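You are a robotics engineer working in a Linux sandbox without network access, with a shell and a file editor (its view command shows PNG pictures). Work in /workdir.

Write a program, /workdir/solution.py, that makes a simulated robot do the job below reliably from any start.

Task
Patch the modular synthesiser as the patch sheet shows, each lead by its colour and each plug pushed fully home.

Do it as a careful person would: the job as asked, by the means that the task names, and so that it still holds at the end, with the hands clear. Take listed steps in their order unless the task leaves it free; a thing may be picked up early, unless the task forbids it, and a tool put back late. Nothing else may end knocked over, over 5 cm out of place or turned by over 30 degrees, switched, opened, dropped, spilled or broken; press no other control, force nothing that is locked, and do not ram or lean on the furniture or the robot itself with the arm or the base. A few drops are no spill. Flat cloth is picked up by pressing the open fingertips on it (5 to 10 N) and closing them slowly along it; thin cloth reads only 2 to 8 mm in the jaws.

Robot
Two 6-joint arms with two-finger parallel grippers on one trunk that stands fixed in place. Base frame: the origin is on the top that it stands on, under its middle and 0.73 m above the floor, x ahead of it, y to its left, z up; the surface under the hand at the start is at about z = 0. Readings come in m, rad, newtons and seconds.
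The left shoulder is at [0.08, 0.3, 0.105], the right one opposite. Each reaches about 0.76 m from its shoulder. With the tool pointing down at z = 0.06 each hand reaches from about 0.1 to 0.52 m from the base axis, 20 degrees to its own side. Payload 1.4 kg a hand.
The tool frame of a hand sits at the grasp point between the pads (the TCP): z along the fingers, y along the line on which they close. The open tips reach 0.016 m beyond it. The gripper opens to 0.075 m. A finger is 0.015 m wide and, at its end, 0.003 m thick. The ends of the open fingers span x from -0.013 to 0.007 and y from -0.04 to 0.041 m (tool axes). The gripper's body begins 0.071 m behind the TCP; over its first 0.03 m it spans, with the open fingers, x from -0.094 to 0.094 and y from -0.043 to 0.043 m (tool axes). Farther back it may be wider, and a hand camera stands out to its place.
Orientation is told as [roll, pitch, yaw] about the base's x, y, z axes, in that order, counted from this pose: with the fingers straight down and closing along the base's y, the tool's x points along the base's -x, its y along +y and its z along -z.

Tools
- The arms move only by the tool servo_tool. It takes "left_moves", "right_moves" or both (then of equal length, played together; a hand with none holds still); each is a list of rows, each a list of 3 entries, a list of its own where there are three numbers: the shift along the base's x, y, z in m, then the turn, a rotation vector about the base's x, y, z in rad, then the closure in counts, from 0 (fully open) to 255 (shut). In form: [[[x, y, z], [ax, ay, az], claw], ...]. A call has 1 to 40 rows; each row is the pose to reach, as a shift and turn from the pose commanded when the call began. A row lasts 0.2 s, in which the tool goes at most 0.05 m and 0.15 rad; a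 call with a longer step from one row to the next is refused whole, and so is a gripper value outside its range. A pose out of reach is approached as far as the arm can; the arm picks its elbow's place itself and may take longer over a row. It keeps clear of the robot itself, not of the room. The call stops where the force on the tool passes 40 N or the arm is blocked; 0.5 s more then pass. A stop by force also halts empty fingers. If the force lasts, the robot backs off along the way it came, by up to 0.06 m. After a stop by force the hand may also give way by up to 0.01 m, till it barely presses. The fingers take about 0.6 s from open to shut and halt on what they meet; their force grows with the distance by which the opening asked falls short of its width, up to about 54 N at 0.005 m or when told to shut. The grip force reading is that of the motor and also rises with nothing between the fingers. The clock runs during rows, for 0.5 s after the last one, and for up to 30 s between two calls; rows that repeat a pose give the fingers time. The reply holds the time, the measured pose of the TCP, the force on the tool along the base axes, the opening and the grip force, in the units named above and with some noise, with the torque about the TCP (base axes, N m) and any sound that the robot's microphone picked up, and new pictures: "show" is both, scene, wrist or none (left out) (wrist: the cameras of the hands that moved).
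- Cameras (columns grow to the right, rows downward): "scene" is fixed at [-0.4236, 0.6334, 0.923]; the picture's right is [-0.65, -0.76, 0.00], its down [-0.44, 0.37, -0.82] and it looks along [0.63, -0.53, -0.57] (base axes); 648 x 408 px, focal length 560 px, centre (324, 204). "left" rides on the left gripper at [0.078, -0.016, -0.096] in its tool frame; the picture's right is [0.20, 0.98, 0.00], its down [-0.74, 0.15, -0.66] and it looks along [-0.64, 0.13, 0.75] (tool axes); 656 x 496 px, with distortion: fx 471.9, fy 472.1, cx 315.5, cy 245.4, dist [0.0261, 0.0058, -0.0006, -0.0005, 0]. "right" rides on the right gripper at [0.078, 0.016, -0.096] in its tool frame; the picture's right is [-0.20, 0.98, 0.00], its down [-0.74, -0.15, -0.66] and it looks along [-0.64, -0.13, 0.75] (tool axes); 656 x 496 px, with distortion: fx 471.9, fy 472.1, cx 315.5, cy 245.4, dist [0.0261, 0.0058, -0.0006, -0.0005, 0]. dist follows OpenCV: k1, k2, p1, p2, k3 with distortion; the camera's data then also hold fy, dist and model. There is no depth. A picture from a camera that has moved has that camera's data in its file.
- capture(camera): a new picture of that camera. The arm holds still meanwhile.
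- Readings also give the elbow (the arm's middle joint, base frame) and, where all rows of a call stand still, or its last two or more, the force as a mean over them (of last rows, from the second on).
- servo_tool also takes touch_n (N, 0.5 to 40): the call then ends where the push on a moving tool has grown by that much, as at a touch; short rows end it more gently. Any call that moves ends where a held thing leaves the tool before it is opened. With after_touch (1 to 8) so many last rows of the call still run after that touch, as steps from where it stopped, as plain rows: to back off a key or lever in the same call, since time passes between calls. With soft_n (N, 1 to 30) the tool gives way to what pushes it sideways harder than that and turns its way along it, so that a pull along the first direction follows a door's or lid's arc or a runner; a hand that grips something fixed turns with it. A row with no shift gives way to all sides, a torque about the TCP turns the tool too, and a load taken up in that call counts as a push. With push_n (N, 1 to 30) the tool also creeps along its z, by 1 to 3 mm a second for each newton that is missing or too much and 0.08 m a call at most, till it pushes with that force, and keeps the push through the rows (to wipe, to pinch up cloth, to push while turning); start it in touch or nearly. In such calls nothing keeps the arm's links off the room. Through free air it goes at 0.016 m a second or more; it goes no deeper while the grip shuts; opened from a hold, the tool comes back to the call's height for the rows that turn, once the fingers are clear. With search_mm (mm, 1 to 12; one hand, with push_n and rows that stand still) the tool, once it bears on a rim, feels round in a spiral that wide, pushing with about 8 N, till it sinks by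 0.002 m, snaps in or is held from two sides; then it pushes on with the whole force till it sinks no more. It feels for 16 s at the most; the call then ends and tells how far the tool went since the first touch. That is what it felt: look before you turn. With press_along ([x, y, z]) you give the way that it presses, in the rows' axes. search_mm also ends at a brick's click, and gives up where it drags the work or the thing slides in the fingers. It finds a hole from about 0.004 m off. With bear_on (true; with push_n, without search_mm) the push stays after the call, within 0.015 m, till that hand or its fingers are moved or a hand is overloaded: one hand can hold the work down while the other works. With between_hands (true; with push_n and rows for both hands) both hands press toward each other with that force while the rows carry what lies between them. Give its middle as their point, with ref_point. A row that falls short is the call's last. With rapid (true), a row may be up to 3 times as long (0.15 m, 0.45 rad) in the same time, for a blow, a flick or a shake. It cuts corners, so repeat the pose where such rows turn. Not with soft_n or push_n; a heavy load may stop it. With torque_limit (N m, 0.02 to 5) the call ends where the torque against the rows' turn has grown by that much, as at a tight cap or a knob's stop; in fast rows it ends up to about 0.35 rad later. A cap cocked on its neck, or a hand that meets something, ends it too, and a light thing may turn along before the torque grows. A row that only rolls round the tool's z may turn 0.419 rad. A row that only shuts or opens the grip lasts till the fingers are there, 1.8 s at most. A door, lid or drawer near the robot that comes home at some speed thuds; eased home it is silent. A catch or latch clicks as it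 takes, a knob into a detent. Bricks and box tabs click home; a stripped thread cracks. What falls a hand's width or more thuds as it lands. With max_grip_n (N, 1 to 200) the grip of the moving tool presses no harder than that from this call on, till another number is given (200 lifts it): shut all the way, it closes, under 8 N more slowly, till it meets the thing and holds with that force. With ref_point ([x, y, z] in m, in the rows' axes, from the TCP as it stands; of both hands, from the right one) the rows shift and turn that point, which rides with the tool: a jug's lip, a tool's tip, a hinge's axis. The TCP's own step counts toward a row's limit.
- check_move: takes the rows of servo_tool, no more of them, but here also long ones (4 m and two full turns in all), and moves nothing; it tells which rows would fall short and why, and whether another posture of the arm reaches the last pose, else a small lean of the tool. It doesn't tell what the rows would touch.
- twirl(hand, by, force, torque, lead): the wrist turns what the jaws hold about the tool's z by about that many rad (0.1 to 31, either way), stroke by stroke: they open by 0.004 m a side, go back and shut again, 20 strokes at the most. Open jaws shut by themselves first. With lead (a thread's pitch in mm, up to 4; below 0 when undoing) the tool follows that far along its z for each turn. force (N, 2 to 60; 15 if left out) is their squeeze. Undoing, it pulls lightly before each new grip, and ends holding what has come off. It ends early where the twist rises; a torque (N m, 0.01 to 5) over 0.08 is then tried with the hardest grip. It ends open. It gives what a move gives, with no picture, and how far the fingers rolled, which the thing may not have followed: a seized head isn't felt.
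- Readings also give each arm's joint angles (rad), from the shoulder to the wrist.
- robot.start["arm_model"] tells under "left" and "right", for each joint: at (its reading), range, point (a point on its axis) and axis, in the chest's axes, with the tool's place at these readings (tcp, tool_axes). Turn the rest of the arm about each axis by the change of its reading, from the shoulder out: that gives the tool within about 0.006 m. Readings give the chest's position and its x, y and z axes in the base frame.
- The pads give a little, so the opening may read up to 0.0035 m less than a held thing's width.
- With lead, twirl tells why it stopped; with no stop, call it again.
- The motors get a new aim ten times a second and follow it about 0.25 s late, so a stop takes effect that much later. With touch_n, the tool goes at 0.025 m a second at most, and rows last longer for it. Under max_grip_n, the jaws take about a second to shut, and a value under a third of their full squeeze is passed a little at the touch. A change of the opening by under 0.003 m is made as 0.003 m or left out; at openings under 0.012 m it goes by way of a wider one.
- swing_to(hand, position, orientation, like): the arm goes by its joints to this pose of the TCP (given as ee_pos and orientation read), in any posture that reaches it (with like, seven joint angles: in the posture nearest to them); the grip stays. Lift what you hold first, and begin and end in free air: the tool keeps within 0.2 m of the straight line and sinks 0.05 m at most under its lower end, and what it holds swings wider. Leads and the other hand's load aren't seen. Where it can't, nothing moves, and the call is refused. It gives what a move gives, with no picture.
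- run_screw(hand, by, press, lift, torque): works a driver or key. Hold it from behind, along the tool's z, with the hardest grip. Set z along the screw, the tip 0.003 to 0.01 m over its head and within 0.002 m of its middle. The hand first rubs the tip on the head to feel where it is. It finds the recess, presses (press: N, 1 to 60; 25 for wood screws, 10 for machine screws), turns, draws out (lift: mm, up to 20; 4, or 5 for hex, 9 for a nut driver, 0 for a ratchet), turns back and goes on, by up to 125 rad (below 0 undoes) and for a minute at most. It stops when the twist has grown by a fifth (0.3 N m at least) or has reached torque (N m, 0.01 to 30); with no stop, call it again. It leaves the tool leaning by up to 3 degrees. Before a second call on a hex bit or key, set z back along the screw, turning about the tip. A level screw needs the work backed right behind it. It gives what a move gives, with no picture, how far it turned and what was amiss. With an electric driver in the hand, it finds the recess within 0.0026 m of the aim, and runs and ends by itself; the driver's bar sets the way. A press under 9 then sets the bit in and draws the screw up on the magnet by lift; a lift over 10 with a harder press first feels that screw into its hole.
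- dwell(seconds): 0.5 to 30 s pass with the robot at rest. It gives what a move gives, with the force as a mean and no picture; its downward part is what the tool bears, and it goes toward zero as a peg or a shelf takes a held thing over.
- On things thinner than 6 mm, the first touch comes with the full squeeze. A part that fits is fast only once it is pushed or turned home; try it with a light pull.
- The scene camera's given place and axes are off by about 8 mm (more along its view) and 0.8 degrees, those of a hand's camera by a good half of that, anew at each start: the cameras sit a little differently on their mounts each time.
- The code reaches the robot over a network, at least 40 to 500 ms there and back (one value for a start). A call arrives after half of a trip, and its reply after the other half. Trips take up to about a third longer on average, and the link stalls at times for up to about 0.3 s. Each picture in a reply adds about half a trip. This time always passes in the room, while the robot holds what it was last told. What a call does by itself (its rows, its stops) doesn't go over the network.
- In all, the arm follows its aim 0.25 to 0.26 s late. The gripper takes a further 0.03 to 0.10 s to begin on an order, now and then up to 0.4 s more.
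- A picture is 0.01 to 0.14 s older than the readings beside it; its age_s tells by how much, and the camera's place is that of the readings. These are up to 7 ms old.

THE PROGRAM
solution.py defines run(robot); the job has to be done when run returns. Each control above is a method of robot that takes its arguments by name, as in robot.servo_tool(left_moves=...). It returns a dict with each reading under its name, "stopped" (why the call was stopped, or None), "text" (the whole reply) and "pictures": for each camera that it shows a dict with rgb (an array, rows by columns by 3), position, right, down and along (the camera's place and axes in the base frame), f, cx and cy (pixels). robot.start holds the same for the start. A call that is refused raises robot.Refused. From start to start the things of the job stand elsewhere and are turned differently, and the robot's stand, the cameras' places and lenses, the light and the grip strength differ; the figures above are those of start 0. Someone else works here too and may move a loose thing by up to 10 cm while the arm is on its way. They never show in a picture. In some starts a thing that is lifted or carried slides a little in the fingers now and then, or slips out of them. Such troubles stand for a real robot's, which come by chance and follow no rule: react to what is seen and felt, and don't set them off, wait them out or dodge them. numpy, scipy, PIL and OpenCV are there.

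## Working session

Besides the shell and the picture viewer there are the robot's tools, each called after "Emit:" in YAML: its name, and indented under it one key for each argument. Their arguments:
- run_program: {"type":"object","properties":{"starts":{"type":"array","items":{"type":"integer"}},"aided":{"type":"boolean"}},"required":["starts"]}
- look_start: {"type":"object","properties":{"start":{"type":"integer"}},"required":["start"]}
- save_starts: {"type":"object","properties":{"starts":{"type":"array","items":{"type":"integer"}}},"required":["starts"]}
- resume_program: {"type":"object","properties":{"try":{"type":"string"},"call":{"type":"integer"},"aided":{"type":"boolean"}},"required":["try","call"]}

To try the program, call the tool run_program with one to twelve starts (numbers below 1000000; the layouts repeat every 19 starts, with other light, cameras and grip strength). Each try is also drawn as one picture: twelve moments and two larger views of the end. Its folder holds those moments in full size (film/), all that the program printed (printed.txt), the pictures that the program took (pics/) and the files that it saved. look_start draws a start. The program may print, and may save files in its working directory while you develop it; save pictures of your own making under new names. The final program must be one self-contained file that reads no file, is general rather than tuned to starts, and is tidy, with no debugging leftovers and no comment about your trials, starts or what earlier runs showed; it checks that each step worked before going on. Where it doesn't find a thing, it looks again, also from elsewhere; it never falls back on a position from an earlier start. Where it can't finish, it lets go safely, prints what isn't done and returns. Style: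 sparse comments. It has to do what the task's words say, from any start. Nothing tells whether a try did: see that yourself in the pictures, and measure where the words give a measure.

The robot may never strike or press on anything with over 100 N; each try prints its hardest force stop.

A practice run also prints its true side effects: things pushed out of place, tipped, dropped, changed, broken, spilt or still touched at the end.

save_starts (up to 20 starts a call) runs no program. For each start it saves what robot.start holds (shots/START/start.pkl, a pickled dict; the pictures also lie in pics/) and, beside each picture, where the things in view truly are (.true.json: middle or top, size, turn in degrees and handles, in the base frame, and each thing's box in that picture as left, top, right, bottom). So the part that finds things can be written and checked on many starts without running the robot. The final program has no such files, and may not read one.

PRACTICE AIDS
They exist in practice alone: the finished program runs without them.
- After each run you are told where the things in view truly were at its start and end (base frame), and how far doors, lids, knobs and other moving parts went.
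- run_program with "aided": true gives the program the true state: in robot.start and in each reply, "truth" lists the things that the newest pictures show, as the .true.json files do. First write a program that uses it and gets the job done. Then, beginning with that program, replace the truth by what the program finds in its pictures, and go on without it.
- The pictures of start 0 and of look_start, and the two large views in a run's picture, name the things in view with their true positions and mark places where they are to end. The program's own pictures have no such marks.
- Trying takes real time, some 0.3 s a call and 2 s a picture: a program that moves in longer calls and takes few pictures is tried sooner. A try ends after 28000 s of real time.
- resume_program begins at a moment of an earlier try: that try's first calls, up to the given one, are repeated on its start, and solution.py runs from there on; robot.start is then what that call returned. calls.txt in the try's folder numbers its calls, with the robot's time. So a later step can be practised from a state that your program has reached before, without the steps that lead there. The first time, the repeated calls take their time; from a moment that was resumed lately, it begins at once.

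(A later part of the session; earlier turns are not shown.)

```bash
cd /workdir && head -c 29000 src/e_job.py
```

```text
class Job:
    def __init__(self, robot):
        readings = dict(robot.start)
        self.arms = [Arm(robot, name, readings) for name in ("left", "right")]
        self.room = Room(self.arms)
        self.panel = self.room.panel
        self.patch = {}
        self.last_seen = {}
        self.misses = Counter()
        self.tried = []
        self.random = np.random.default_rng(0)

    def glance(self, arm, p, azimuth, lean, claw):
        q = arm.nearest(p, facing(rad(azimuth) * arm.side, rad(lean)), margin=0.08)[0]
        arm.send(arm.through([q]), claw)
        return arm.look()

    def find_panel(self, arm):
        for x, y, lean in ((0.19, 0.12, 3), (0.19, 0.02, 20), (0.14, 0.04, -5)):
            self.panel.sight(arm, self.glance(arm, [x, y * arm.side, 0.17], -30, lean, 255))
            for aside in (0.04, -0.01, 0.08):
                p = np.clip(self.panel.at(-0.1, aside * arm.side, 0.12), [0.11, -0.2, 0], [0.27, 0.2, 1])
                view = self.glance(arm, p, -10, 8, 255)
                if self.panel.sight(arm, view):
                    return True
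        return False

    def survey(self):
        """Find the panel, and with its help the errors of the arms and their cameras."""
        self.panel.forget()
        views = {arm: [self.glance(arm, [0.24, 0.33 * arm.side, 0.16], 0, 10, 0)] for arm in self.arms}
        for arm in self.arms:
            sighted = 0
            if self.panel.sightings or self.find_panel(arm):
                for x, y, z, azimuth, lean, claw in SURVEY:
                    view = self.glance(arm, self.panel.at(x, y * arm.side, z), azimuth, lean, claw)
                    if self.panel.sight(arm, view):
                        self.panel.calibrate(self.arms)
                        arm.gains = arm.gains * self.panel.white_balance(view) ** 0.6
                        sighted += 1
                    if not claw:
                        views[arm].append(view)
                arm.find_eye(views[arm])
            D('eye',sighted,mm(arm.eye),arm.gains) #DBG
            arm.send(arm.through([arm.nearest([0.24, 0.36 * arm.side, 0.16], facing(0, rad(10)))[0]]), 255)
            if sighted < 3 or not self.panel.calibrate(self.arms):
                return False
        self.room.board = self.panel.p, self.panel.R
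        D('panel',mm(self.panel.p),deg(heading(self.panel.R[:,0])),deg(self.arms[0].offsets),deg(self.arms[1].offsets)) #DBG
        return True

    def find_panel_again(self, arm):
        for x, y, distance in ((0, 0.07, 0.23), (0, -0.03, 0.27), (-0.08, 0.08, 0.27), (0.07, 0.03, 0.3), (0, 0.16, 0.3)):
            view = self.room.look_at(arm, self.panel.at(x, y * arm.side), distance, -rad(15) * arm.side, rad(25))
            found = view and self.panel.track(view, *self.panel.search(view))
            D('refind',found and mm(found[0]-self.panel.p)) #DBG
            if found:
                self.panel.place(*found)
                return True
        return False

    def read_patch(self):
        """Read the sheet until two views of it agree."""
        patches = []
        for arm in self.arms:
            for distance, turn in ((0.36, 0), (0.33, -15), (0.4, 8), (0.3, -25), (0.37, -8)):
                p, R = self.room.sheet_pose()
                view = self.room.look_at(arm, p - 0.014 * R[:, 0], distance, rad(turn) * arm.side, rad(77))
                found = view and read_sheet(view, p, R)
                D('sheet',found and (found[2],mm(self.panel.local(found[0])),deg(heading(found[1][:,0])))) #DBG
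                if found:
                    p, R, patch = found
                    self.room.sheet = p, yawed(heading(R[:, 1]) - np.pi / 2) @ rot([0, SHEET_LEAN - np.pi / 2, 0])
                    if patch and patch in patches:
                        self.patch = patch
                        break
                    patches.append(patch)
            self.room.park(arm)
            if self.patch:
                return True
        return False

    def spot(self, view, colour):
        """The loose plugs of a colour in this view, the one with most free cable first, and places where there may be more."""
        p, R = self.room.sheet_pose()
        page = np.mgrid[-0.18:0.12:20j, -0.21:0.21:20j, 0:1].reshape(3, -1).T @ R.T + p
        post = np.mgrid[-0.012:0.012:2j, -0.012:0.012:2j, 0:0.034:2j].reshape(3, -1).T
        posts = [self.panel.jack(jack) + post for jack in self.patch[colour] if jack in self.room.seated]
        ignored = view.silhouettes([page] + posts)
        found, hints = Outline(view, colour).plugs(ignored)
        if not found and view.mask(colour).any():
            brightest = np.percentile(view.hsv[..., 2][view.mask(colour) > 0], 99)
            found, more = Outline(view, colour, 0.53 * brightest).plugs(ignored)
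            hints = more or hints
        _, labels, stats, _ = cv2.connectedComponentsWithStats(view.mask(colour))
        free = stats[labels, cv2.CC_STAT_AREA] * (labels > 0)
        plugs = []
        for centre, axis in sorted(found, key=lambda plug: (-sample(free, view.pixels(plug[0])).round(), -plug[0][0])):
            if centre[2] < BODY_R:
                centre = view.on_plane(view.pixels(centre), BODY_R * UP)[0]
            plugs.append((centre, unit(level(axis)) if centre[2] < 0.015 or abs(axis[2]) < 0.22 else axis))
        return plugs, hints

    def find_leads(self):
        views = []
        for places in (((-0.1, 0), (0.04, 0)), ((-0.22, 25), (-0.04, -20), (0.09, 10))):
            for arm in self.arms:
                for beyond, azimuth in places:
                    target = level(self.room.sheet_pose()[0]) + [beyond, 0.31 * arm.side, 0]
                    view = self.room.look_at(arm, target, 0.28, rad(azimuth) * arm.side)
                    if view:
                        views.append(view)
                        self.last_seen.update({colour: centre for colour in self.patch for centre, _ in self.spot(view, colour)[0]})
                self.room.park(arm)
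            D('leads',{c:mm(p) for c,p in self.last_seen.items()}) #DBG
            if len(self.last_seen) == len(self.patch):
                break
        if views:
            self.room.find_table(views)

    def landing(self, arm, aside):
        p = level(self.panel.at(-0.03, aside * arm.side))
        p[0] = max(p[0], 0.23)
        return p

    def find_plugs(self, arm, colour):
        places = [(self.last_seen[colour], 0.25)] if colour in self.last_seen else []
        places += [(level(self.panel.at(x, y * arm.side)), 0.3) for x, y in
                   ((0.03, 0.3), (0.18, 0.3), (-0.1, 0.25), (0, 0.1), (0.32, 0.32), (-0.14, 0.05), (0.1, 0.42), (0, -0.1))]
        closer = 0
        while places:
            target, distance = places.pop(0)
            view = self.room.look_at(arm, target, distance, heading(target - arm.base) + self.random.uniform(-0.5, 0.5))
            plugs, hints = self.spot(view, colour) if view else ([], [])
            D('find',colour,mm(target),view is not None,[(mm(c),deg(heading(a)),deg(np.arcsin(a[2]))) for c,a in plugs],mm(hints)) #DBG
            if plugs:
                return plugs
            if hints and closer < 4:
                places.insert(0, (hints[closer % len(hints)], 0.2))
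                closer += 1
        return []

    def grasp(self, arm, plug, opening):
        """The best way to take a loose plug: its cost, the plug's slant in the fingers, and the tool's axes."""
        options, best = [], None
        for skew, roll, slant in product((0, -12, 12, -24, 24, -33, 33), range(-170, 181, 10), SLANTS):
            R = holding(yawed(rad(skew)) @ plug[1], rad(slant), rad(roll))
            if R[2, 2] < -0.5 and R[2, 0] < 0.6 and abs(R[2, 1]) < 0.78:
                repeats = sum(norm(R - other) < 0.3 for other in self.tried)
                options.append((SLANTS[slant] + (R[2, 1] / 0.34) ** 2 + (skew / 18) ** 2 + 3 * repeats, rad(slant), R))
        for cost, slant, R in sorted(options, key=lambda option: option[0]):
            if best and cost >= best[0]:
                break
            q = arm.solve(plug[0] - R @ planned_hold(slant)[:3], R, 0.07)
            for width, penalty in ((0.012, np.inf), (opening, 3), (opening + 0.01, 1), (opening + 0.02, 0)):
                lift = 0.003 + 0.01 * min(plug[1][2], 0) + (width / 2 + 0.002) * abs(R[2, 1])
                if q is None or self.room.clearance(arm, q, width, lift) < 0:
                    break
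                if cost + penalty < (best[0] if best else np.inf):
                    best = cost + penalty, slant, R
        return best

    def hover(self, arm, plug, grasp, opening, spot):
        """Go over the plug and spot it from close by. Gives the plug and the grasp as they are then, or None."""
        for leeway in (0.3, 0.6, 0.9):
            cost, slant, R = grasp
            p = plug[0] - R @ planned_hold(slant)[:3] + 0.05 * unit(UP - R[:, 2])
            q = arm.nearest(p, R, arm.seed(p, R))[0]
            before = plug
            plug = self.room.travel(arm, q, self.room.crossing_height(arm, q), claw_for(opening)) and spot(plug)
            D('hover','x','cost',grasp[0],deg(grasp[1]),R[2].round(2),plug and (mm(self.panel.local(plug[0])),mm(plug[0]-before[0]),deg(heading(plug[1])),deg(np.arcsin(plug[1][2]))));truth(arm,G['colour'],1) #DBG
            if not plug:
                break
            if norm(plug[0] - before[0]) < 0.015 and angle_between(plug[1], before[1]) < leeway:
                turn = wrapped(heading(plug[1]) - heading(before[1])) if abs(plug[1][2]) < 0.4 else 0
                return plug, (cost, slant, yawed(np.clip(turn, -0.15, 0.15)) @ R)
            grasp = self.grasp(arm, plug, opening)
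            if grasp is None:
                break
        self.tried.append(R)
        return None

    def pick(self, arm, plug, grasp, opening, spot):
        """Take up the plug under the hand."""
        arm.hold, R = planned_hold(grasp[1]), grasp[2]
        self.tried.append(R)
        middle, play = arm.hold[:3], opening / 2 - BODY_R
        sink = play * abs(R[2, 1])
        depth = 0.007 if abs(plug[1][2]) < 0.4 else 0.002
        above, leans = arm.joints(), arm.events["lean"]
        if arm.bring(middle, plug[0] + 0.016 * UP, R):
            arm.adjust(plug[0] + 0.012 * UP - arm.place_of(middle))
        # The hand bears on the springy cable as it comes down, which may shove the plug away.
        for left in range(4, -1, -1):
            shift = plug[0] + (sink - depth) * UP - arm.place_of(middle)
            if arm.events["lean"] > leans or self.room.clearance(arm, arm.shifted(arm.joints(), shift), lift=0.012) < -0.006:
                D('   retreat') #DBG
                arm.send(arm.through([above], 0.015))
                return False
            arm.creep(shift)
            plug = left and spot(plug)
            off = plug and plug[0] - arm.place_of(middle)
            D('   low',(plug or None) and (mm(off@R),mm(off[2]),deg(np.arcsin(plug[1][2]))),arm.read('contact_force'));truth(arm,G['colour']) #DBG
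            if not plug or norm(off) > 0.045 or (-0.006 < off @ plug[1] < 0.004 and abs(off @ R[:, 1]) < play and off[2] > -0.004 - sink):
                break
            arm.creep(0.5 * level(off) + (0.012 if abs(off @ R[:, 1]) > play else 0.003) * UP)
        arm.grip(255, sink=sink)
        state(arm,'gripped');truth(arm,G['colour']) #DBG
        if arm.holds_something() and arm.read("opening") < 0.0128:
            arm.nudge(0.06 * unit(UP - R[:, 2]), 0.015)
            if arm.holds_something():
                return True
        self.let_go(arm, opening)
        return False

    def take_plug(self, arm, colour, opening):
        def spot(plug):
            plug = min(self.spot(arm.look(), colour)[0], key=lambda other: norm(other[0] - plug[0]), default=None)
            if plug:
                self.last_seen[colour] = plug[0]
            return plug

        options = []
        for rank, plug in enumerate(self.find_plugs(arm, colour)):
            self.last_seen[colour] = plug[0]
            grasp = self.grasp(arm, plug, opening)
            options += [(grasp[0] + rank, plug, grasp)] if grasp else []
        found = options and self.hover(arm, *min(options, key=lambda option: option[0])[1:], opening, spot)
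        return bool(found) and self.pick(arm, *found, opening, spot)

    def take_cable(self, arm, colour):
        """Take up a lead whose plugs can't be got at, by a stretch of its cable that lies free on the table."""
        target = level(self.last_seen.get(colour, self.landing(arm, 0.28)))
        view = self.room.look_at(arm, target, 0.22, heading(target - arm.base), rad(15))
        if not view or not view.mask(colour).any():
            return False
        points = view.on_plane(np.argwhere(view.mask(colour))[::2, ::-1], BODY_R * UP)
        for point in sorted(points[::40], key=lambda point: abs(norm(point - target) - self.random.uniform(0.04, 0.08)))[:30]:
            near = points[norm(points - point, axis=1) < 0.017]
            _, spread, axes = np.linalg.svd((near - near.mean(0)) / np.sqrt(len(near)), full_matrices=False)
            if len(near) > 40 and spread[0] > 0.008 and spread[1] < 0.002:
                for cable in ((near.mean(0), axes[0]), (near.mean(0), -axes[0])):
                    grasp = self.grasp(arm, cable, PICK_OPENINGS[0])
                    if grasp and self.hover(arm, cable, grasp, PICK_OPENINGS[0], lambda _: cable):
                        return self.pick(arm, cable, grasp, PICK_OPENINGS[0], lambda _: None)
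        return False

    def grip_seated(self, arm, jack):
        for slant in rad([28, 36, 44]):
            arm.hold = planned_hold(slant)
            middle = arm.hold[:3]
            for R in self.approaches(arm, jack, arm.hold)[:3:2]:
                p = self.panel.jack(jack) + 0.04 * UP - R @ middle
                arrived = self.room.travel(arm, arm.nearest(p, R, arm.seed(p, R))[0], 0.18, claw_for(0.02))
                found = arrived and self.panel.confirm(arm.look())
                D('unplug',jack,bool(found)) #DBG
                if found:
                    centre = found[0] + found[1] @ (JACKS[jack] + HOME_Z * UP)
                    arm.adjust(centre + 0.022 * UP - arm.place_of(middle))
                    arm.creep(centre - arm.place_of(middle))
                    arm.grip(255)
                    state(arm,'gripped') #DBG
                    return True
        return False

    def revisit(self, arm, jack, pull=False):
        """Press once more on the plug in this jack, or pull it out. True if it is in the hand then."""
        colour = self.room.seated.pop(jack)
        reached = self.grip_seated(arm, jack)
        if reached and arm.holds_plug():
            if pull and self.draw_out(arm):
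                arm.events -= Counter(pop=1)
                return True
            arm.events["snap"] = 0
            self.press(arm, arm.hold[:3], -UP)
        if not reached or arm.holds_something():
            self.room.seated[jack] = colour
        if reached:
            self.let_go(arm)
        return False

    def draw_aside(self, arm, colour):
        """Bring what was taken from among the leads to the side, step by step; let go if one of them holds it back."""
        p, R = self.landing(arm, HALF_WIDTH + 0.07) + 0.14 * UP, facing(rad(50) * arm.side)
        path = arm.through([self.room.raised(arm, arm.aimed_joints(), 0.17), arm.nearest(p, R, arm.seed(p, R))[0]], 0.015)
        for step, q in enumerate(path):
            if not arm.send([q]) or arm.lag() > 0.016:
                D('   snag',step,mm(arm.lag()),arm.read('contact_force')) #DBG
                arm.send(path[max(step - 3, 0):step + 1][::-1])
                self.last_seen[colour] = level(arm.pose()[0])
                self.let_go(arm)
                return False
        return True

    def draw_out(self, arm):
        """Lift the held plug off the panel, pulling harder and harder if it sticks."""
        middle = arm.hold[:3]
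        clear = arm.place_of(middle)[2] + 0.012
        arm.send(arm.through([arm.shifted(arm.joints(), 0.022 * UP)], 0.008))
        for force in (10, 14, 18, 22):
            if arm.place_of(middle)[2] < clear:
                arm.send(arm.through([arm.pushing(arm.joints(), force * UP, middle)], 0.006))
                D('   pull',force) #DBG
        free = arm.place_of(middle)[2] > clear
        arm.send(arm.through([arm.shifted(arm.joints(), 0.025 * free * UP)], 0.01))
        return free

    def take(self, arm, colour):
        """Get hold of the lead: by a loose plug or, where that fails again and again, by its cable or its seated plug."""
        turn = self.misses[colour] % (len(PICK_OPENINGS) + 1)
        seated = [jack for jack in self.patch[colour] if jack in self.room.seated]
        if turn < len(PICK_OPENINGS):
            taken = self.take_plug(arm, colour, PICK_OPENINGS[turn])
        else:
            taken = self.revisit(arm, seated[0], pull=True) if seated else self.take_cable(arm, colour)
        if taken and self.room.seated and self.panel.beside(arm.pose()[0]) < 0:
            taken = self.draw_aside(arm, colour)
        self.misses[colour] += 1
        if taken and arm.holds_plug():
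            self.misses[colour], self.tried = 0, []
        return taken

    def haul(self, arm):
        """Lift a lead so that its other plug comes down beside the synthesiser."""
        R = rot([0, -rad(40), 0]) @ facing(rad(60) * arm.side)
        self.room.travel(arm, arm.nearest(self.landing(arm, 0.29) + 0.32 * UP, R, margin=0.1, weight=0.02)[0], 0.3, step=0.025)

    def lay_down(self, arm, colour):
        """Put the held plug beside the synthesiser, turned so that it is easy to take."""
        centre, axis = in_hand(arm.hold)
        fixed = [arm.side * JACKS[jack, 1] for jack in self.patch[colour] if jack in self.room.seated]
        spot = self.landing(arm, np.clip(fixed[0] + 0.2, 0.215, 0.28) if fixed else 0.24)
        spot[2] = max((centre + PIN_END * axis)[2] + 0.008, 0.028)
        for turn in (110, 90, 70, 140) if fixed else (-90, -110, -70, 90):
            R = holding(direction(heading(spot - arm.base) + rad(turn) * arm.side), np.sign(arm.hold[3]) * np.pi / 2)
            q = arm.solve(spot, R)
            if q is not None and self.room.clearance(arm, q) > 0:
                break
        else:
            q = arm.nearest(spot + 0.02 * UP, facing(0))[0]
        above = arm.shifted(q, 0.04 * UP)
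        if self.room.travel(arm, above, self.room.crossing_height(arm, above), step=0.025):
            arm.nudge(-0.04 * UP)
        D('laid',turn,mm(arm.pose()[0]-spot)) #DBG
        self.last_seen[colour] = level(arm.pose()[0])
        self.let_go(arm)

    def let_go(self, arm, opening=0.022):
        arm.grip(claw_for(opening))
        arm.send(arm.through([arm.shifted(arm.aimed_joints(), height * UP, weight) for height, weight in ((0.04, 0.2), (0.09, 0.02))], 0.015))

    def measure(self, arm, colour):
        """Hold the plug over the table to see how it sits in the fingers."""
        for azimuth in (50, -10, 85):
            p, R = self.landing(arm, HALF_WIDTH + 0.05) + 0.1 * UP, facing(rad(azimuth) * arm.side)
            q = arm.nearest(p, R, arm.seed(p, R))[0]
            if arm.holds_plug() and self.room.travel(arm, q, self.room.crossing_height(arm, q), step=0.025):
                if arm.see_hold(colour):
                    return True
        return False

    def wipe(self, arm, colour, slant, effort):
        """Swing the lightly held plug toward the fingers' line by stroking its pin against the synthesiser's cheek."""
        hold = arm.hold
        centre, axis = in_hand(hold)
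        reach = (centre - PINCH) @ axis + PIN_END

        def poses(p, R, x, oblique, first):
            azimuth = heading(R[:, 0]) + arm.side * (np.pi / 2 - oblique)
            tilt, last = max(hold[3] - first, rad(35)), slant - rad(20) - 0.4 * (oblique - rad(5))
            low = reach * np.cos(tilt) - 0.035
            stations = ((0.08, 0.02, first), (0.043, low, first), (reach * np.sin(tilt) - 0.006, low, first),
                        (0.003, 0.0, first), (0.011, -0.002, last))
            spot = p + R @ [x, arm.side * HALF_WIDTH, 0]
            return [(spot + out * direction(azimuth) + z * UP - facing(azimuth, lean) @ PINCH, facing(azimuth, lean)) for out, z, lean in stations]

        def joints_for(stations):
            path = [arm.nearest(*pose, arm.seed(*pose))[0] for pose in stations]
            return path[:-1] + [arm.pushing(path[-1], (5 + effort) * unit(level(stations[0][1][:, 0])), PINCH)]

        def possible(way):
            stations = poses(self.panel.p, self.panel.R, *way)[1::3]
            qs = [arm.solve(*pose, 0.06) for pose in stations]
            return all(q is not None for q in qs) and self.room.clearance(arm, qs[0]) > 0 and arm.within_limits(joints_for(stations)[-1])

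        ways = [(x, rad(oblique), np.clip(hold[3] - rad(45), 0, rad(most)))
                for oblique in (5, 12, 20, 28, 36, 45) for most in (20, 13, 5) for x in (0.0, 0.045, -0.045)]
        way = next(filter(possible, ways), None)
        p, R = self.panel.at(-0.05, arm.side * (HALF_WIDTH - 0.03), 0.11), self.panel.R @ facing(rad(12) * arm.side)
        p[0] = max(p[0], 0.17)
        found = way and self.room.travel(arm, arm.nearest(p, R, arm.seed(p, R))[0], 0.12, step=0.025) and self.panel.confirm(arm.look())
        D('wipe',way and (way[0],deg(way[1:])),deg(slant),'found',found and mm(found[0]-self.panel.p)) #DBG
        if not found:
            return self.find_panel_again(arm)
        path = joints_for(poses(*found, *way))
        if arm.send(arm.through([self.room.raised(arm, path[0], 0.15), *path[:2]], 0.025)):
            arm.grip(255, max(2 - effort, 1))
            arm.send(arm.through(path[2:], 0.005))
        D('   wiped',mm((arm.place_of(PINCH)-found[0])@found[1]-[0,HALF_WIDTH*arm.side,0]),deg(np.arcsin(-arm.pose()[1][2,0])),arm.read('contact_force'),arm.read('gripper_force'),arm.read('opening')) #DBG
        arm.send(arm.through([arm.shifted(arm.joints(), 0.08 * arm.side * self.panel.R[:, 1] + 0.016 * UP)], 0.015), max_grip_n=200)
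        return arm.see_hold(colour) or self.measure(arm, colour)

    def approaches(self, arm, jack, hold):
        """Tool axes that set the held plug upright into the jack, best first."""
        centre, axis = in_hand(hold)
        found = []
        for azimuth in rad(np.arange(-120, 121, 10)):
            R = facing(azimuth, hold[3])
            R = turn_onto(R @ axis, -UP) @ R
            p = self.panel.jack(jack) + HOME_Z * UP - R @ centre
            q = arm.solve(p, R, 0.1)
            if q is None or arm.nearest(p + 0.03 * UP, R, q, 0.08)[1] > 1e-3:
                continue
            pressing = arm.pushing(q, -25 * UP, centre)
            middles, radii = arm.spheres(pressing, 0.012)
            trunk = (trunk_distance(middles) - radii)[:-2].min()
            room = self.room.clearance(arm, q, 0.022)
            sight = self.room.distance(np.linspace(p + R @ arm.eye, self.panel.jack(jack), 20)[:-5]).min()
            if room > -0.004 and trunk > -0.012 and arm.within_limits(pressing):
                found.append(((azimuth - rad(30) * arm.side) ** 2 + 400 * max(0.008 - room, -trunk, 0) + 200 * max(0.008 - sight, 0), R))
        return [R for _, R in sorted(found, key=lambda option: option[0])]

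    def stir(self, arm, radius):
        """Circle with the pin just over the panel, to push cables away from the jack."""
        q = arm.shifted(arm.aimed_joints(), -0.001 * UP)
        shifts = [radius * min(turn / 3, 1) * direction(turn) for turn in np.arange(0.4, 9.5, 0.4)] + [0.003 * UP]
        arm.send(arm.through([arm.shifted(q, self.panel.R @ np.minimum(shift, [0.015, 1, 1])) for shift in shifts], 0.01))
        D('   stir') #DBG

    def carry(self, arm, jack, R, trailing):
        """Bring the plug over the jack; low along its row if the lead's other plug is to stay on the table."""
        centre, axis = in_hand(arm.hold)
        x, y, _ = JACKS[jack]
        low = trailing and not any(JACKS[other, 0] == x and arm.side * (JACKS[other, 1] - y) > 0 for other in self.room.seated)
        for aside in [arm.side * (HALF_WIDTH + 0.01)] * low + [y]:
            p = self.panel.at(x, aside, 0.025) - R @ (centre + PIN_END * axis)
            if not self.room.travel(arm, arm.nearest(p, R, arm.seed(p, R))[0], p[2] if low else 0.165, step=0.025):
                return False
        return True

    def insert(self, arm, jack, stir):
        """Lower the plug into the jack by sight and press it home."""
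        colour = G['colour'] #DBG
        centre, axis = in_hand(arm.hold)
        tip = centre + PIN_END * axis
        D('insert',colour,jack,'az',deg(heading(-arm.pose()[1][:,0])),'tip',mm(tip)) #DBG
        arm.events["snap"] = push = misses = 0
        for _ in range(24):
            view = arm.look()
            found = self.panel.confirm(view)
            if not found or not arm.holds_plug() or misses > 3:
                D('   lost',found is None,misses) #DBG
                break
            origin, axes = found
            off = (arm.place_of(tip) - origin) @ axes - JACKS[jack]
            upright = turn_onto(arm.pose()[1] @ axis, -axes[:, 2])
            D('   off',mm(off),'DOWN' if push else '','tilt',deg(norm(rotvec(upright))),'shift',mm(origin+axes@JACKS[jack]-self.panel.jack(jack)),arm.read('contact_force'),deg(arm.drag)) #DBG
            if push and off[2] < -0.0035:
                if self.press(arm, tip, -axes[:, 2]):
                    return True
                arm.look();truth(arm,colour) #DBG
                break
            if push == 6 and norm(off[:2]) < 0.002:
                push = 14
                arm.send(arm.through([arm.pushing(arm.joints(), -push * axes[:, 2], tip)], 0.006))
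            elif push:
                # The pin stands on the panel, which shows how far from the camera its end is.
                p, R = arm.pose()
                tip += 0.7 * ((view.on_plane(view.pixels(p + R @ tip), origin, axes[:, 2])[0] - p) @ R - tip)
                D('   tip',mm(tip));truth(arm,colour) #DBG
                arm.creep(0.007 * UP)
                push, misses = 0, misses + 1
            elif off[2] > 0.013 or norm(rotvec(upright)) > rad(3.5):
                aim, aimed = arm.pose(arm.aimed_joints())
                arm.bring(tip, aim + aimed @ tip - axes @ (off - 0.009 * UP), upright @ aimed, 0.006)
            elif norm(off[:2]) > 0.0012 or off[2] > 0.006:
                arm.adjust(-axes @ (off - 0.0035 * UP))
            elif stir:
                self.stir(arm, stir)
                stir = 0
            else:
                push = 6
                arm.creep(-axes @ (off + 0.004 * UP))
                D('   landed',mm((arm.place_of(tip) - origin) @ axes - JACKS[jack]),arm.read('contact_force')) #DBG
                arm.send(arm.through([arm.pushing(arm.joints() + arm.drag, -push * axes[:, 2], tip)], 0.006))
        if not self.draw_out(arm):
            return True
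        if not found:
            self.find_panel_again(arm)
        return False

    def press(self, arm, tip, way):
        """Push harder and harder until the plug snaps home."""
        for force in (15, 21, 26, 28):
            if not arm.events["snap"]:
                arm.send(arm.through([arm.pushing(arm.joints(), force * way, tip)], 0.008))
                D('   press',force,arm.read('contact_force')) #DBG
        arm.send(arm.through([arm.shifted(arm.joints(), 0.004 * UP)], 0.015))
        return arm.events["snap"] > 0

    def plug_in(self, arm, colour):
        """Bring what the hand has taken to the lead's next jack."""
        jacks = self.open_jacks(colour)
        jack = max(jacks, key=lambda jack: arm.side * JACKS[jack, 1])
        usable = 0 < arm.hold[3] < rad(100) and arm.holds_plug()
        known = usable and arm.see_hold(colour)
        if len(jacks) == 2:
            self.haul(arm)
        self.last_seen[colour] = self.landing(arm, 0.24)
        known = known or usable and self.measure(arm, colour)
        wipes, tried = 0, []
        while known and len(tried) < 3:
            slants = (slant for slant in rad([26, 32, 38, 44]) if self.approaches(arm, jack, np.r_[WIPED, slant - rad(3), 0]))
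            slant = next(slants, rad(30))
            options = self.approaches(arm, jack, arm.hold)
            if wipes < 3 and arm.hold[3] > max(slant + rad(4), rad(40 + 2 * wipes) if options else 0):
                known, wipes = self.wipe(arm, colour, slant, wipes), wipes + 1
                continue
            if not options or arm.hold[3] > rad(52):
                break
            R = min(options, key=lambda R: sum(angle_between(R[:, 1], other[:, 1]) < rad(15) for other in tried))
            if self.carry(arm, jack, R, len(jacks) == 2) and self.insert(arm, jack, (0, 0.016, 0.022)[len(tried)]):
                self.room.seated[jack] = colour
                self.let_go(arm)
          
```

```bash
cd /workdir && tail -c +29001 src/e_job.py
```

```text
      truth(arm,colour,1) #DBG
                return True
            tried.append(R)
            known = self.measure(arm, colour)
        return False

    def open_jacks(self, colour):
        return [jack for jack in self.patch[colour] if jack not in self.room.seated]

    def order(self):
        """The unfinished leads, in the order in which they get in each other's way least."""
        def nuisance(first, later):
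            side = self.hand_for(later).side
            columns, rows = np.array(SOCKETS)[self.patch[first]].T
            targets = sorted(SOCKETS[jack] for jack in self.patch[later])[::side]
            hides = sum((columns == column) & (rows == row + 1) for column, row in targets)
            bars = (rows == targets[0][1]) & (side * (targets[0][0] - columns) > 0)
            by_cheek = side * (2.5 - columns) > 1
            return hides.sum() + 2 * bars.sum() + 3 * by_cheek.all()

        waiting = list(filter(self.open_jacks, self.patch))
        costs = {pair: nuisance(*pair) for pair in permutations(waiting, 2)}
        return min(permutations(waiting), key=lambda order: sum(costs[pair] for pair in combinations(order, 2)))

    def attempt(self, arm, colour):
        """One go at the lead's next plug. It ends with the hand empty."""
        checkpoint(colour) #DBG
        try:
            self.room.park(self.room.other(arm))
            if self.take(arm, colour) and self.plug_in(arm, colour):
                failed(False) #DBG
                return True
        except (arm.robot.Refused, ValueError, cv2.error) as error:
            print(f"A go at the {colour} lead broke off: {error}")
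            D('ERROR',traceback.format_exc()) #DBG
        if arm.holds_something():
            self.lay_down(arm, colour)
        self.find_panel_again(arm)
        failed(True) #DBG
        return False

    def hand_for(self, colour):
        """The arm on whose side the lead is plugged in or lies; now and then the other one if that gets nowhere."""
        places = [self.panel.jack(jack) for jack in self.patch[colour] if jack in self.room.seated]
        aside = self.panel.local(places[0] if places else self.last_seen.get(colour, self.panel.p))[1]
        return self.arms[bool(aside < 0) != (self.misses[colour] % 8 == 5)]

    def inspect(self, azimuths):
        """Strike off the plugs whose jacks are seen empty. Gives those that aren't seen standing fully home either."""
        unseen = set(self.room.seated)
        for arm, azimuth in product(self.arms, azimuths):
            nearest = [jack for jack in unseen if arm.side * JACKS[jack, 1] > -COLUMN]
            if not nearest:
                continue
            self.room.park(self.room.other(arm))
            view = self.room.look_at(arm, self.panel.at(*JACKS[nearest].mean(0)), 0.25, rad(azimuth) * arm.side, rad(42))
            found = view and (self.panel.confirm(view) or self.panel.track(view, *self.panel.search(view)))
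            if found:
                self.panel.place(*found)
                rings = panel_rings(view)
                for jack in list(unseen):
                    place = found[0] + found[1] @ JACKS[jack]
                    if stands_home(view, self.room.seated[jack], place):
                        unseen.remove(jack)
                    elif (norm(rings - view.pixels(place), axis=1) < 3).any():
                        unseen.remove(jack)
                        self.last_seen[self.room.seated.pop(jack)] = place
            D('inspect',bool(found),unseen) #DBG
        return unseen

    def check(self):
        """Look the plugs over. If one was heard to pop and isn't found, press on all that can't be seen."""
        left = len(self.room.seated) - sum(arm.events.pop("pop", 0) for arm in self.arms)
        unseen = self.inspect((-30, -65) if len(self.room.seated) == left else (0, -30, -60, -85))
        for jack in unseen if len(self.room.seated) > left else ():
            arm = self.arms[bool(JACKS[jack, 1] < 0)]
            self.room.park(self.room.other(arm))
            self.revisit(arm, jack)

    def work(self):
        for _ in range(5):
            for colour in self.order():
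                failures = 0
                while self.open_jacks(colour) and failures < 6:
                    failures += not self.attempt(self.hand_for(colour), colour)
                if any(arm.events["pop"] for arm in self.arms):
                    break
            self.check()
            if not self.order():
                return

    def finish(self):
        for arm in self.arms:
            if arm.holds_something():
                self.let_go(arm)
            self.room.park(arm)
        if not self.patch:
            print("Not done: the synthesiser or its patch sheet wasn't made out, so nothing is patched.")
        for colour, jacks in self.patch.items():
            if self.open_jacks(colour):
                print(f"Not done: {len(self.open_jacks(colour))} plug(s) of the {colour} lead.")
        scene(self.arms[0].robot,'end');print(len(self.room.seated),'seated;',G['fails'],'fails') #DBG


def run(robot):
    job = Job(robot)
    try:
        if any(job.survey() for _ in range(3)) and job.read_patch():
            job.find_leads()
            job.work()
    finally:
        job.finish()
```

```bash
cd /workdir && cat src/b_vision.py
```

```text
def disc(size):
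    return cv2.getStructuringElement(cv2.MORPH_ELLIPSE, (size, size))


class View:
    """A picture, with the camera's place p and axes R in the base frame."""

    def __init__(self, picture, p, R, gains, fingers=()):
        self.p, self.R = p, R
        self.rgb = picture["rgb"].astype(np.float32) * np.float32(gains)
        self.f = picture["f"]
        self.K = np.array([[self.f, 0, picture["cx"]], [0, picture.get("fy", self.f), picture["cy"]], [0, 0, 1.0]])
        self.dist = np.array(picture.get("dist", np.zeros(5)), float)
        self.smooth = cv2.GaussianBlur(self.rgb, (0, 0), 0.7)
        self.grey = self.smooth.mean(2)
        self.hsv = cv2.cvtColor(self.smooth / 255, cv2.COLOR_RGB2HSV)
        self.hand = cv2.dilate(self.silhouettes(fingers), disc(5))

    def silhouettes(self, solids):
        mask = np.zeros(self.grey.shape, np.uint8)
        for points in solids:
            uv = self.pixels(points[self.depth(points) > 0.015])
            if len(uv) > 2:
                cv2.fillConvexPoly(mask, cv2.convexHull(uv.round().astype(np.int32)), 1)
        return mask

    def rays(self, uv):
        flat = cv2.undistortPoints(np.asarray(uv, float).reshape(-1, 1, 2), self.K, self.dist).reshape(-1, 2)
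        return np.c_[flat, np.ones(len(flat))] @ self.R.T

    def on_plane(self, uv, point, normal=UP):
        rays = self.rays(uv)
        return self.p + rays * ((point - self.p) @ normal / np.minimum(rays @ normal, -1e-3))[:, None]

    def depth(self, points):
        return (points - self.p) @ self.R[:, 2]

    def lens(self, local):
        z = np.maximum(local[..., 2], 1e-3)
        x, y = local[..., 0] / z, local[..., 1] / z
        k1, k2, p1, p2, k3 = self.dist
        r = np.minimum(x * x + y * y, 4)
        gain = 1 + r * (k1 + r * (k2 + r * k3))
        u = x * gain + 2 * p1 * x * y + p2 * (r + 2 * x * x)
        v = y * gain + p1 * (r + 2 * y * y) + 2 * p2 * x * y
        return np.stack([u * self.K[0, 0] + self.K[0, 2], v * self.K[1, 1] + self.K[1, 2]], -1)

    def pixels(self, points):
        return self.lens((points - self.p) @ self.R)

    def inside(self, uv, border=0):
        rows, columns = self.grey.shape
        return ((uv >= border) & (uv <= np.array([columns, rows]) - 1 - border)).all(-1)

    def sees(self, points, border=5):
        uv = self.pixels(points)
        return (self.depth(points) > 0.03) & self.inside(uv, border) & (sample(self.hand, uv) < 0.5)

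    def mask(self, colour, dimmest=0.1):
        low, high, saturation = COLOURS[colour]
        hue = (self.hsv[..., 0] - low) % 360
        return ((hue < high - low) & (self.hsv[..., 1] > saturation) & (self.hsv[..., 2] > dimmest)).astype(np.uint8)

    def dark(self):
        return ((self.grey < 85) & (self.smooth.max(2) - self.smooth.min(2) < 22)).astype(np.uint8)


def sample(image, uv):
    flat = np.clip(uv, -9, 9999).astype(np.float32).reshape(-1, *np.atleast_2d(uv).shape[-2:])
    values = cv2.remap(image.astype(np.float32, copy=False), flat[..., 0], flat[..., 1], cv2.INTER_LINEAR)
    return values.reshape(np.shape(uv)[:-1] + image.shape[2:])


def find_fingertip(dark, near):
    """The end of the dark finger that comes into the picture from below."""
    u, v = np.round(near).astype(int)
    window = cv2.morphologyEx(dark[v - 50:v + 70, u - 70:u + 70], cv2.MORPH_OPEN, np.ones((3, 3), np.uint8))
    labels = cv2.connectedComponents(window)[1]
    bottom = labels[-1][labels[-1] > 0]
    if not len(bottom):
        return None
    finger = labels == np.bincount(bottom).argmax()
    widths = finger.sum(1)
    top = np.argmax(widths > 0)
    if not 0 < top < 100 or not 7 < widths[top + 4] < 20 or not 15 < widths[top + 15] < 36:
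        return None
    columns = np.nonzero(finger[top + 1:top + 5])[1]
    return np.array([u - 70 + columns.mean(), v - 50 + top + 0.5 - min(widths[top] / 7, 1)])


def find_rings(view):
    """Grey rings round a dark hole on a light ground: column, row and width in pixels."""
    ground = cv2.morphologyEx(cv2.GaussianBlur(view.grey, (0, 0), 1.2), cv2.MORPH_CLOSE, np.ones((71, 71), np.uint8))
    shade = view.grey / np.maximum(ground, 1)
    turns = np.linspace(0, 2 * np.pi, 32, endpoint=False)
    radii = np.linspace(0, 1.4, 29)
    rings = []
    for threshold in (0.8, 0.72, 0.62):
        for outline in cv2.findContours((shade < threshold).astype(np.uint8), cv2.RETR_LIST, cv2.CHAIN_APPROX_NONE)[0]:
            if not 16 < len(outline) < 260:
                continue
            centre, (a, b), slant = cv2.fitEllipse(outline)
            if min(a, b) < max(3.5, 0.18 * max(a, b)) or abs(cv2.contourArea(outline) / (np.pi * a * b / 4) - 1) > 0.12:
                continue
            if any(norm(np.subtract(centre, ring[:2])) < ring[2] / 2 for ring in rings):
                continue
            spokes = np.c_[(a / 2 + 0.4) * np.cos(turns), (b / 2 + 0.4) * np.sin(turns)] @ yawed(rad(slant))[:2, :2].T
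            profile = sample(shade, centre + spokes[:, None] * radii[:, None])
            core, band, outer = profile[:, :4].mean(), np.median(profile[:, 14:17]), np.median(profile[:, 25:])
            if core > band - 0.08 or band > outer - 0.15 or profile[:, 15].std() > 0.08 or profile[:, 25].std() > 0.09:
                continue
            edge = radii[16] + 0.05 * (np.clip((outer - profile[:, 16:26]) / (outer - band), 0, 1).sum(1) - 0.5)
            centre, size, _ = cv2.fitEllipse((centre + spokes * edge[:, None]).astype(np.float32))
            rings.append((*centre, max(size)))
    return np.array(rings).reshape(-1, 3)


def refine_pose(view, points, uv, R, t):
    turn, shift = cv2.solvePnPRefineLM(np.ascontiguousarray(points), np.ascontiguousarray(uv), view.K, view.dist,
                                       rotvec(R).reshape(3, 1), t.reshape(3, 1).copy())
    return rot(turn.ravel()), shift.ravel()


def grid_matches(view, uv, origin, axes, scale=1.0, slack=1.2):
    """Ways to lay the jacks' pattern over marks that lie near a plane, fullest first: (jacks, marks, place, axes)."""
    if len(uv) < 4:
        return []
    spots = (view.on_plane(uv, origin, axes[:, 2]) - origin) @ axes @ [1, 1j, 0]
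    pattern = JACKS * scale
    grid = pattern @ [1, 1j, 0]
    guesses = {}
    for a in spots:
        for turn in np.r_[(spots - a) / (1j * COLUMN), (spots - a) / ROW] / scale:
            if 0.7 < abs(turn) < 1.4 and abs(np.angle(turn)) < 0.75:
                for node in grid:
                    gaps = abs((a + (grid - node) * turn)[:, None] - spots)
                    hit = np.nonzero(gaps.min(1) < 0.011)[0]
                    if len(hit) >= 4:
                        guesses[tuple(hit), tuple(gaps.argmin(1)[hit])] = a - node * turn, np.angle(turn)
    found = {}
    for (hit, seen), (centre, yaw) in sorted(guesses.items(), key=lambda guess: -len(guess[0][0]))[:60]:
        R, t = view.R.T @ axes @ yawed(yaw), view.R.T @ (origin + axes @ [centre.real, centre.imag, 0] - view.p)
        for tolerance in (6, 2 * slack, slack):
            R, t = refine_pose(view, pattern[list(hit)], uv[list(seen)], R, t)
            gaps = norm(view.lens(pattern @ R.T + t)[:, None] - uv, axis=2)
            hit = np.nonzero(gaps.min(1) < tolerance)[0]
            seen = gaps.argmin(1)[hit]
            if len(hit) < 4:
                break
        if len(hit) >= 4 and (view.R @ R)[:, 2] @ axes[:, 2] > 0.97:
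            found[tuple(hit), tuple(seen)] = hit, seen, view.p + view.R @ t, view.R @ R
    return sorted(found.values(), key=lambda match: -len(match[0]))


def panel_rings(view):
    rings = find_rings(view)
    if not len(rings):
        return rings[:, :2]
    depths = view.depth(view.on_plane(rings[:, :2], PANEL_Z * UP))
    return rings[abs(rings[:, 2] * depths / view.f / 0.012 - 1) < 0.35, :2]


def read_sheet(view, origin, axes):
    """The drawing's place and axes and, if all of it is in view, the jacks of each colour."""
    size = 0.017 * view.f / view.depth(origin)
    marks, colours = list(find_rings(view)[:, :2]), {}
    for colour in COLOURS:
        dots = cv2.morphologyEx(view.mask(colour), cv2.MORPH_OPEN, disc(int(0.4 * size) | 1))
        for middle in cv2.connectedComponentsWithStats(dots)[3][1:]:
            colours[len(marks)] = colour
            marks.append(middle)
    matches = grid_matches(view, np.array(marks), origin, axes, SHEET_SCALE, slack=2.5)
    if not matches or (len(matches) > 1 and len(matches[1][0]) == len(matches[0][0])):
        return None
    jacks, seen, p, R = matches[0]
    patch = {}
    for jack, mark in zip(jacks, seen):
        if mark in colours:
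            patch.setdefault(colours[mark], []).append(int(jack))
    nodes = SHEET_SCALE * JACKS @ R.T + p
    dotted = sum(sample(view.mask(colour), view.pixels(nodes)) > 0.5 for colour in COLOURS).sum()
    whole = view.sees(nodes).all() and dotted == 2 * len(patch) and all(len(pair) == 2 for pair in patch.values())
    return p, R, patch if whole else {}


def stands_home(view, colour, jack):
    """Whether a plug of that colour stands on the jack at that place with no gap under its body."""
    sight = view.p - jack
    foot = [BODY_R * direction(heading(sight) + turn) + 0.0035 * UP for turn in (-0.4, 0, 0.4)]
    flanks = [0.0035 * direction(heading(sight) + turn) + z * UP for turn in (-np.pi / 2, np.pi / 2) for z in (0.006, 0.02)]
    uv = view.pixels(jack + np.array(foot + flanks))
    return angle_between(sight, UP) > rad(28) and sample(view.mask(colour, 0.06), uv).min() > 0.5


def local_mean(image, where, sigma):
    weight = where.astype(np.float32)
    total = cv2.GaussianBlur(image * weight[..., None], (0, 0), sigma)
    return total / (cv2.GaussianBlur(weight, (0, 0), sigma)[..., None] + 1e-6)


class Outline:
    """How far each pixel is covered by one colour, to fit plugs to."""

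    def __init__(self, view, colour, dimmest=0.1):
        self.view, self.saturation = view, COLOURS[colour][2]
        self.mask = cv2.morphologyEx(view.mask(colour, dimmest), cv2.MORPH_OPEN, np.ones((2, 2), np.uint8), anchor=(0, 0))
        self.mask = cv2.morphologyEx(view.mask(colour, dimmest) & cv2.dilate(self.mask, disc(5)), cv2.MORPH_CLOSE, disc(5))
        core, outside = cv2.erode(self.mask, disc(3)), cv2.dilate(self.mask, disc(7)) == 0
        behind = local_mean(view.rgb, outside, 2.0)
        span = local_mean(view.rgb, core, 2.0) - behind
        self.cover = np.clip(((view.smooth - behind) * span).sum(2) / ((span * span).sum(2) + 1), 0, 1)
        self.cover[outside] = 0
        self.cover[cv2.erode(core, disc(3)) > 0] = 1
        self.known = cv2.dilate(view.hand & (self.mask == 0), disc(5)) == 0

    def distance(self, uv, centre, axis):
        """How far outside a plug's silhouette these pixels lie."""
        across = unit(np.cross(axis, self.view.p - centre))
        turns = np.linspace(0, 2 * np.pi, 24, endpoint=False)
        circle = np.outer(np.cos(turns), across) + np.outer(np.sin(turns), np.cross(axis, across))
        nearest = np.inf
        for part in PLUG:
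            rim = self.view.pixels(centre + part[:, :1, None] * axis + part[:, 1:, None] * circle).reshape(-1, 2)
            hull = rim[cv2.convexHull(rim.astype(np.float32), returnPoints=False).ravel()]
            normals = (np.roll(hull, -1, axis=0) - hull)[:, ::-1] * [1, -1]
            normals /= norm(normals, axis=1, keepdims=True) + 1e-12
            nearest = np.minimum(nearest, (uv @ normals.T - (hull * normals).sum(1)).max(1))
        return nearest

    def band(self, centre, axis, reach, step):
        """The pixels near a plug's outline, their distance from it, and which of them can be seen."""
        ends = self.view.pixels(np.array([centre + 0.013 * axis, centre - 0.026 * axis]))
        extra = 1.3 * BODY_R * self.view.f / self.view.depth(centre) + reach
        low, high = np.clip([ends.min(0) - extra, ends.max(0) + extra], -100, 800).astype(int)
        uv = np.mgrid[low[0]:high[0] + 1:step, low[1]:high[1] + 1:step].reshape(2, -1).T
        uv = uv[((uv - ends[1]) @ (ends[0] - ends[1]) > 0) | (norm(uv - ends.mean(0), axis=1) < extra)]
        distance = self.distance(uv, centre, axis)
        uv, distance = uv[abs(distance) < reach], distance[abs(distance) < reach]
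        seen = self.view.inside(uv)
        seen[seen] = self.known[uv[seen, 1], uv[seen, 0]]
        return uv, distance, seen

    def fit(self, pose_of, x, prior, blurs=(0.2, 0.12, 0.06, 0.03, 0.0)):
        """The parameters x whose plug, as pose_of gives it, fits the colour's edges best."""
        x = np.array(x, float)
        for blur in blurs:
            centre, axis = pose_of(x)
            if not 0.06 < self.view.depth(centre) < 0.8:
                break
            soft = max(blur * 2 * BODY_R * self.view.f / self.view.depth(centre), 0.7)
            step = max(1, int(soft))
            uv, _, seen = self.band(centre, axis, 3 * soft + 1, step)
            uv = uv[seen]
            if len(uv) < 20:
                break
            cover = self.cover[uv[:, 1], uv[:, 0]]

            def residuals(y):
                model = 0.5 - 0.5 * np.tanh(self.distance(uv, *pose_of(y)) / (2 * soft))
                return np.r_[(model - cover) * step * 1.2 / np.sqrt(soft), prior(y)]

            for _ in range(3):
                r = residuals(x)
                J = np.array([(residuals(x + 1e-6 * e) - r) / 1e-6 for e in np.eye(len(x))]).T
                change = np.linalg.lstsq(J, -r, rcond=None)[0]
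                x = next((x + k * change for k in (0.8, 0.3) if norm(residuals(x + k * change)) < norm(r)), x)
        return x

    def judge(self, centre, axis):
        """The share of a plug's outline that is in view, and the share of that which doesn't fit."""
        if not 0.06 < self.view.depth(centre) < 0.8:
            return 0.0, 1.0
        slack = max(0.0004 * self.view.f / self.view.depth(centre), 0.8)
        uv, distance, seen = self.band(centre, axis, 3.5 * slack, 1)
        clear = seen & (abs(distance) > slack)
        if clear.sum() < 20:
            return 0.0, 1.0
        return seen.mean(), np.mean((self.cover[uv[clear, 1], uv[clear, 0]] > 0.5) != (distance[clear] < 0))

    def plugs(self, ignored):
        """The plugs in view, as (centre, axis toward the pin), and the places of what may be more of them."""
        view = self.view
        rows, columns = np.nonzero(self.mask)
        if not len(rows):
            return [], []
        uv = np.c_[columns, rows]
        thickness = cv2.distanceTransform(self.mask, cv2.DIST_L2, 5)[rows, columns]
        depths = np.minimum(view.depth(view.on_plane(uv, BODY_R * UP)), 0.5)
        core = np.zeros_like(self.mask)
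        core[rows, columns] = thickness * depths / view.f > 0.0043
        count, labels = cv2.connectedComponents(core & (ignored == 0))
        plugs, hints = [], []
        for label in range(1, count):
            part = labels[rows, columns] == label
            widest = thickness[part].max()
            part &= thickness > 0.75 * widest
            if part.sum() < 10 or view.hsv[rows[part], columns[part], 1].mean() < self.saturation + 0.04:
                continue
            ray = view.rays(uv[part].mean(0))[0]
            middle = view.p + ray * min(BODY_R * view.f / widest, depths[part].mean())
            if middle[2] > 0.12 or view.depth(middle) > 0.48:
                continue
            spread = np.cov(view.on_plane(uv[part], middle)[:, :2].T)
            plug = self.best_plug(middle, heading(np.linalg.eigh(spread)[1][:, 1]))
            if plug is None:
                hints.append(middle)
            elif all(norm(plug[0] - other[0]) > 0.008 for other in plugs):
                plugs.append(plug)
        return plugs, hints

    def misfit(self, uv, centre, axis):
        model = 0.5 - 0.5 * np.tanh(self.distance(uv, centre, axis) / 1.4)
        return ((model - self.cover[uv[:, 1], uv[:, 0]]) ** 2).sum()

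    def best_plug(self, middle, azimuth):
        def pose_of(x):
            return x[:3], direction(x[3], x[4])

        sight = unit(middle - self.view.p)
        across = unit(direction(azimuth) - sight * (direction(azimuth) @ sight))
        fits = []
        for turn in rad([25, -25, 155, -155]):
            axis = across * np.cos(turn) + sight * np.sin(turn)
            guess = np.r_[middle, heading(axis), np.arcsin(axis[2])]
            plug = pose_of(self.fit(pose_of, guess, lambda x: (x - guess) / [0.02, 0.02, 0.01, 1, 0.4]))
            seen, wrong = self.judge(*plug)
            if seen > 0.75 and wrong < 0.07 and -0.02 < plug[0][2] < 0.12:
                fits.append(plug)
        if not fits:
            return None
        uv, _, seen = self.band(*fits[0], 6, 1)
        self.dbg=[(round(self.misfit(uv[seen], *plug)),round(np.degrees(np.arcsin(plug[1][2])))) for plug in fits] #DBG
        return min(fits, key=lambda plug: self.misfit(uv[seen], *plug))


def in_hand(x):
    """A held plug's centre and axis in the tool's frame, from its place, its slant and its skew."""
    slant, skew = x[..., 3], x[..., 4]
    return x[..., :3], np.stack([np.sin(slant) * np.cos(skew), np.sin(skew), np.cos(slant) * np.cos(skew)], -1)


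def plug_edges():
    """Points on a plug's edges: along, across and toward the camera, the normal along and across, and a weight."""
    half = [(s, 1.75, 0, 0, 1, 1.0) for s in np.linspace(18, 24, 5)] + [(s, 1.75, 0, 0, 1, -0.7) for s in (27.5, 29, 30.5)]
    half += [(26.7, 0.3, 0, 1, 0, 2.5), (25.9, 1.15, 0, 0.5, 0.87, 1.5)]
    half += [(s, 5.8, 0, 0, 1, 0.6) for s in np.linspace(-13, 12, 12)] + [(s, 6.35 + 0.155 * s, 0, 0, 1, 0.5) for s in (-17.5, -19.5, -21.5)]
    half += [(s, r, np.sqrt(5.8 ** 2 - r ** 2), np.sign(s), 0, weight) for s, weight in ((-14.6, 0.8), (12.8, 1.0)) for r in np.linspace(2.4, 5.2, 5)]
    return np.vstack([np.array(half) * [0.001, 0.001 * side, 0.001, 1, side, 1] for side in (1, -1)])


EDGES = plug_edges()


def edge_strengths(view, image, centre, axis):
    """For many poses of a plug, how much the image's channels step across each point of its edges."""
    along, aside, toward, forward, sideways, _ = EDGES.T[..., None]
    centre, axis = centre[:, None], axis[:, None]
    across = np.cross(axis, view.p - centre)
    across /= norm(across, axis=2, keepdims=True)
    face_seen = ((view.p - centre) * axis).sum(2, keepdims=True) > along
    points = centre + along * axis + aside * across + toward * np.where(face_seen & (along > 0), -1, 1) * np.cross(across, axis)
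    step = 0.0004 * (forward * axis + sideways * across)
    return sample(image, view.pixels(points - step)) - sample(image, view.pixels(points + step))


def fit_hold(view, image, p, R, slant):
    """The score and the hold (see in_hand) of the plug of about that slant whose edges fit the image best."""
    front = (EDGES[:, 0] > 0) & (EDGES[:, 2] > 0)
    guess = np.r_[-0.004, 0, 0.016, slant, 0]
    spread = np.diag([0.0035, 0.0005, 0.006, 0.08, 0.018])
    spread[:3, :3] = spread[:3, :3] @ rot([0, -slant, 0])
    random = np.random.default_rng(0)
    trials = 1.3 * random.normal(size=(2500, 5))
    for width in 0.5 * 0.72 ** np.arange(11):
        centre, axis = in_hand(guess + trials @ spread)
        steps = edge_strengths(view, image, p + centre @ R.T, axis @ R.T)
        scores = (1 - 1.5 / (1.5 + norm(steps[..., :3], axis=2))) @ EDGES[:, 5] + 0.5 * steps[:, front, 3].sum(1)
        order = np.argsort(0.1 * (trials ** 2).sum(1) - scores)
        best = trials[order[:25]]
        trials = np.vstack([best, np.repeat(best, 24, axis=0) + width * random.normal(size=(600, 5)) * random.random((600, 5))
                            + 0.7 * (random.choice(best, 600) - random.choice(best, 600)) * (width < 0.3)])
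    return scores[order[0]], guess + best[0] @ spread
```

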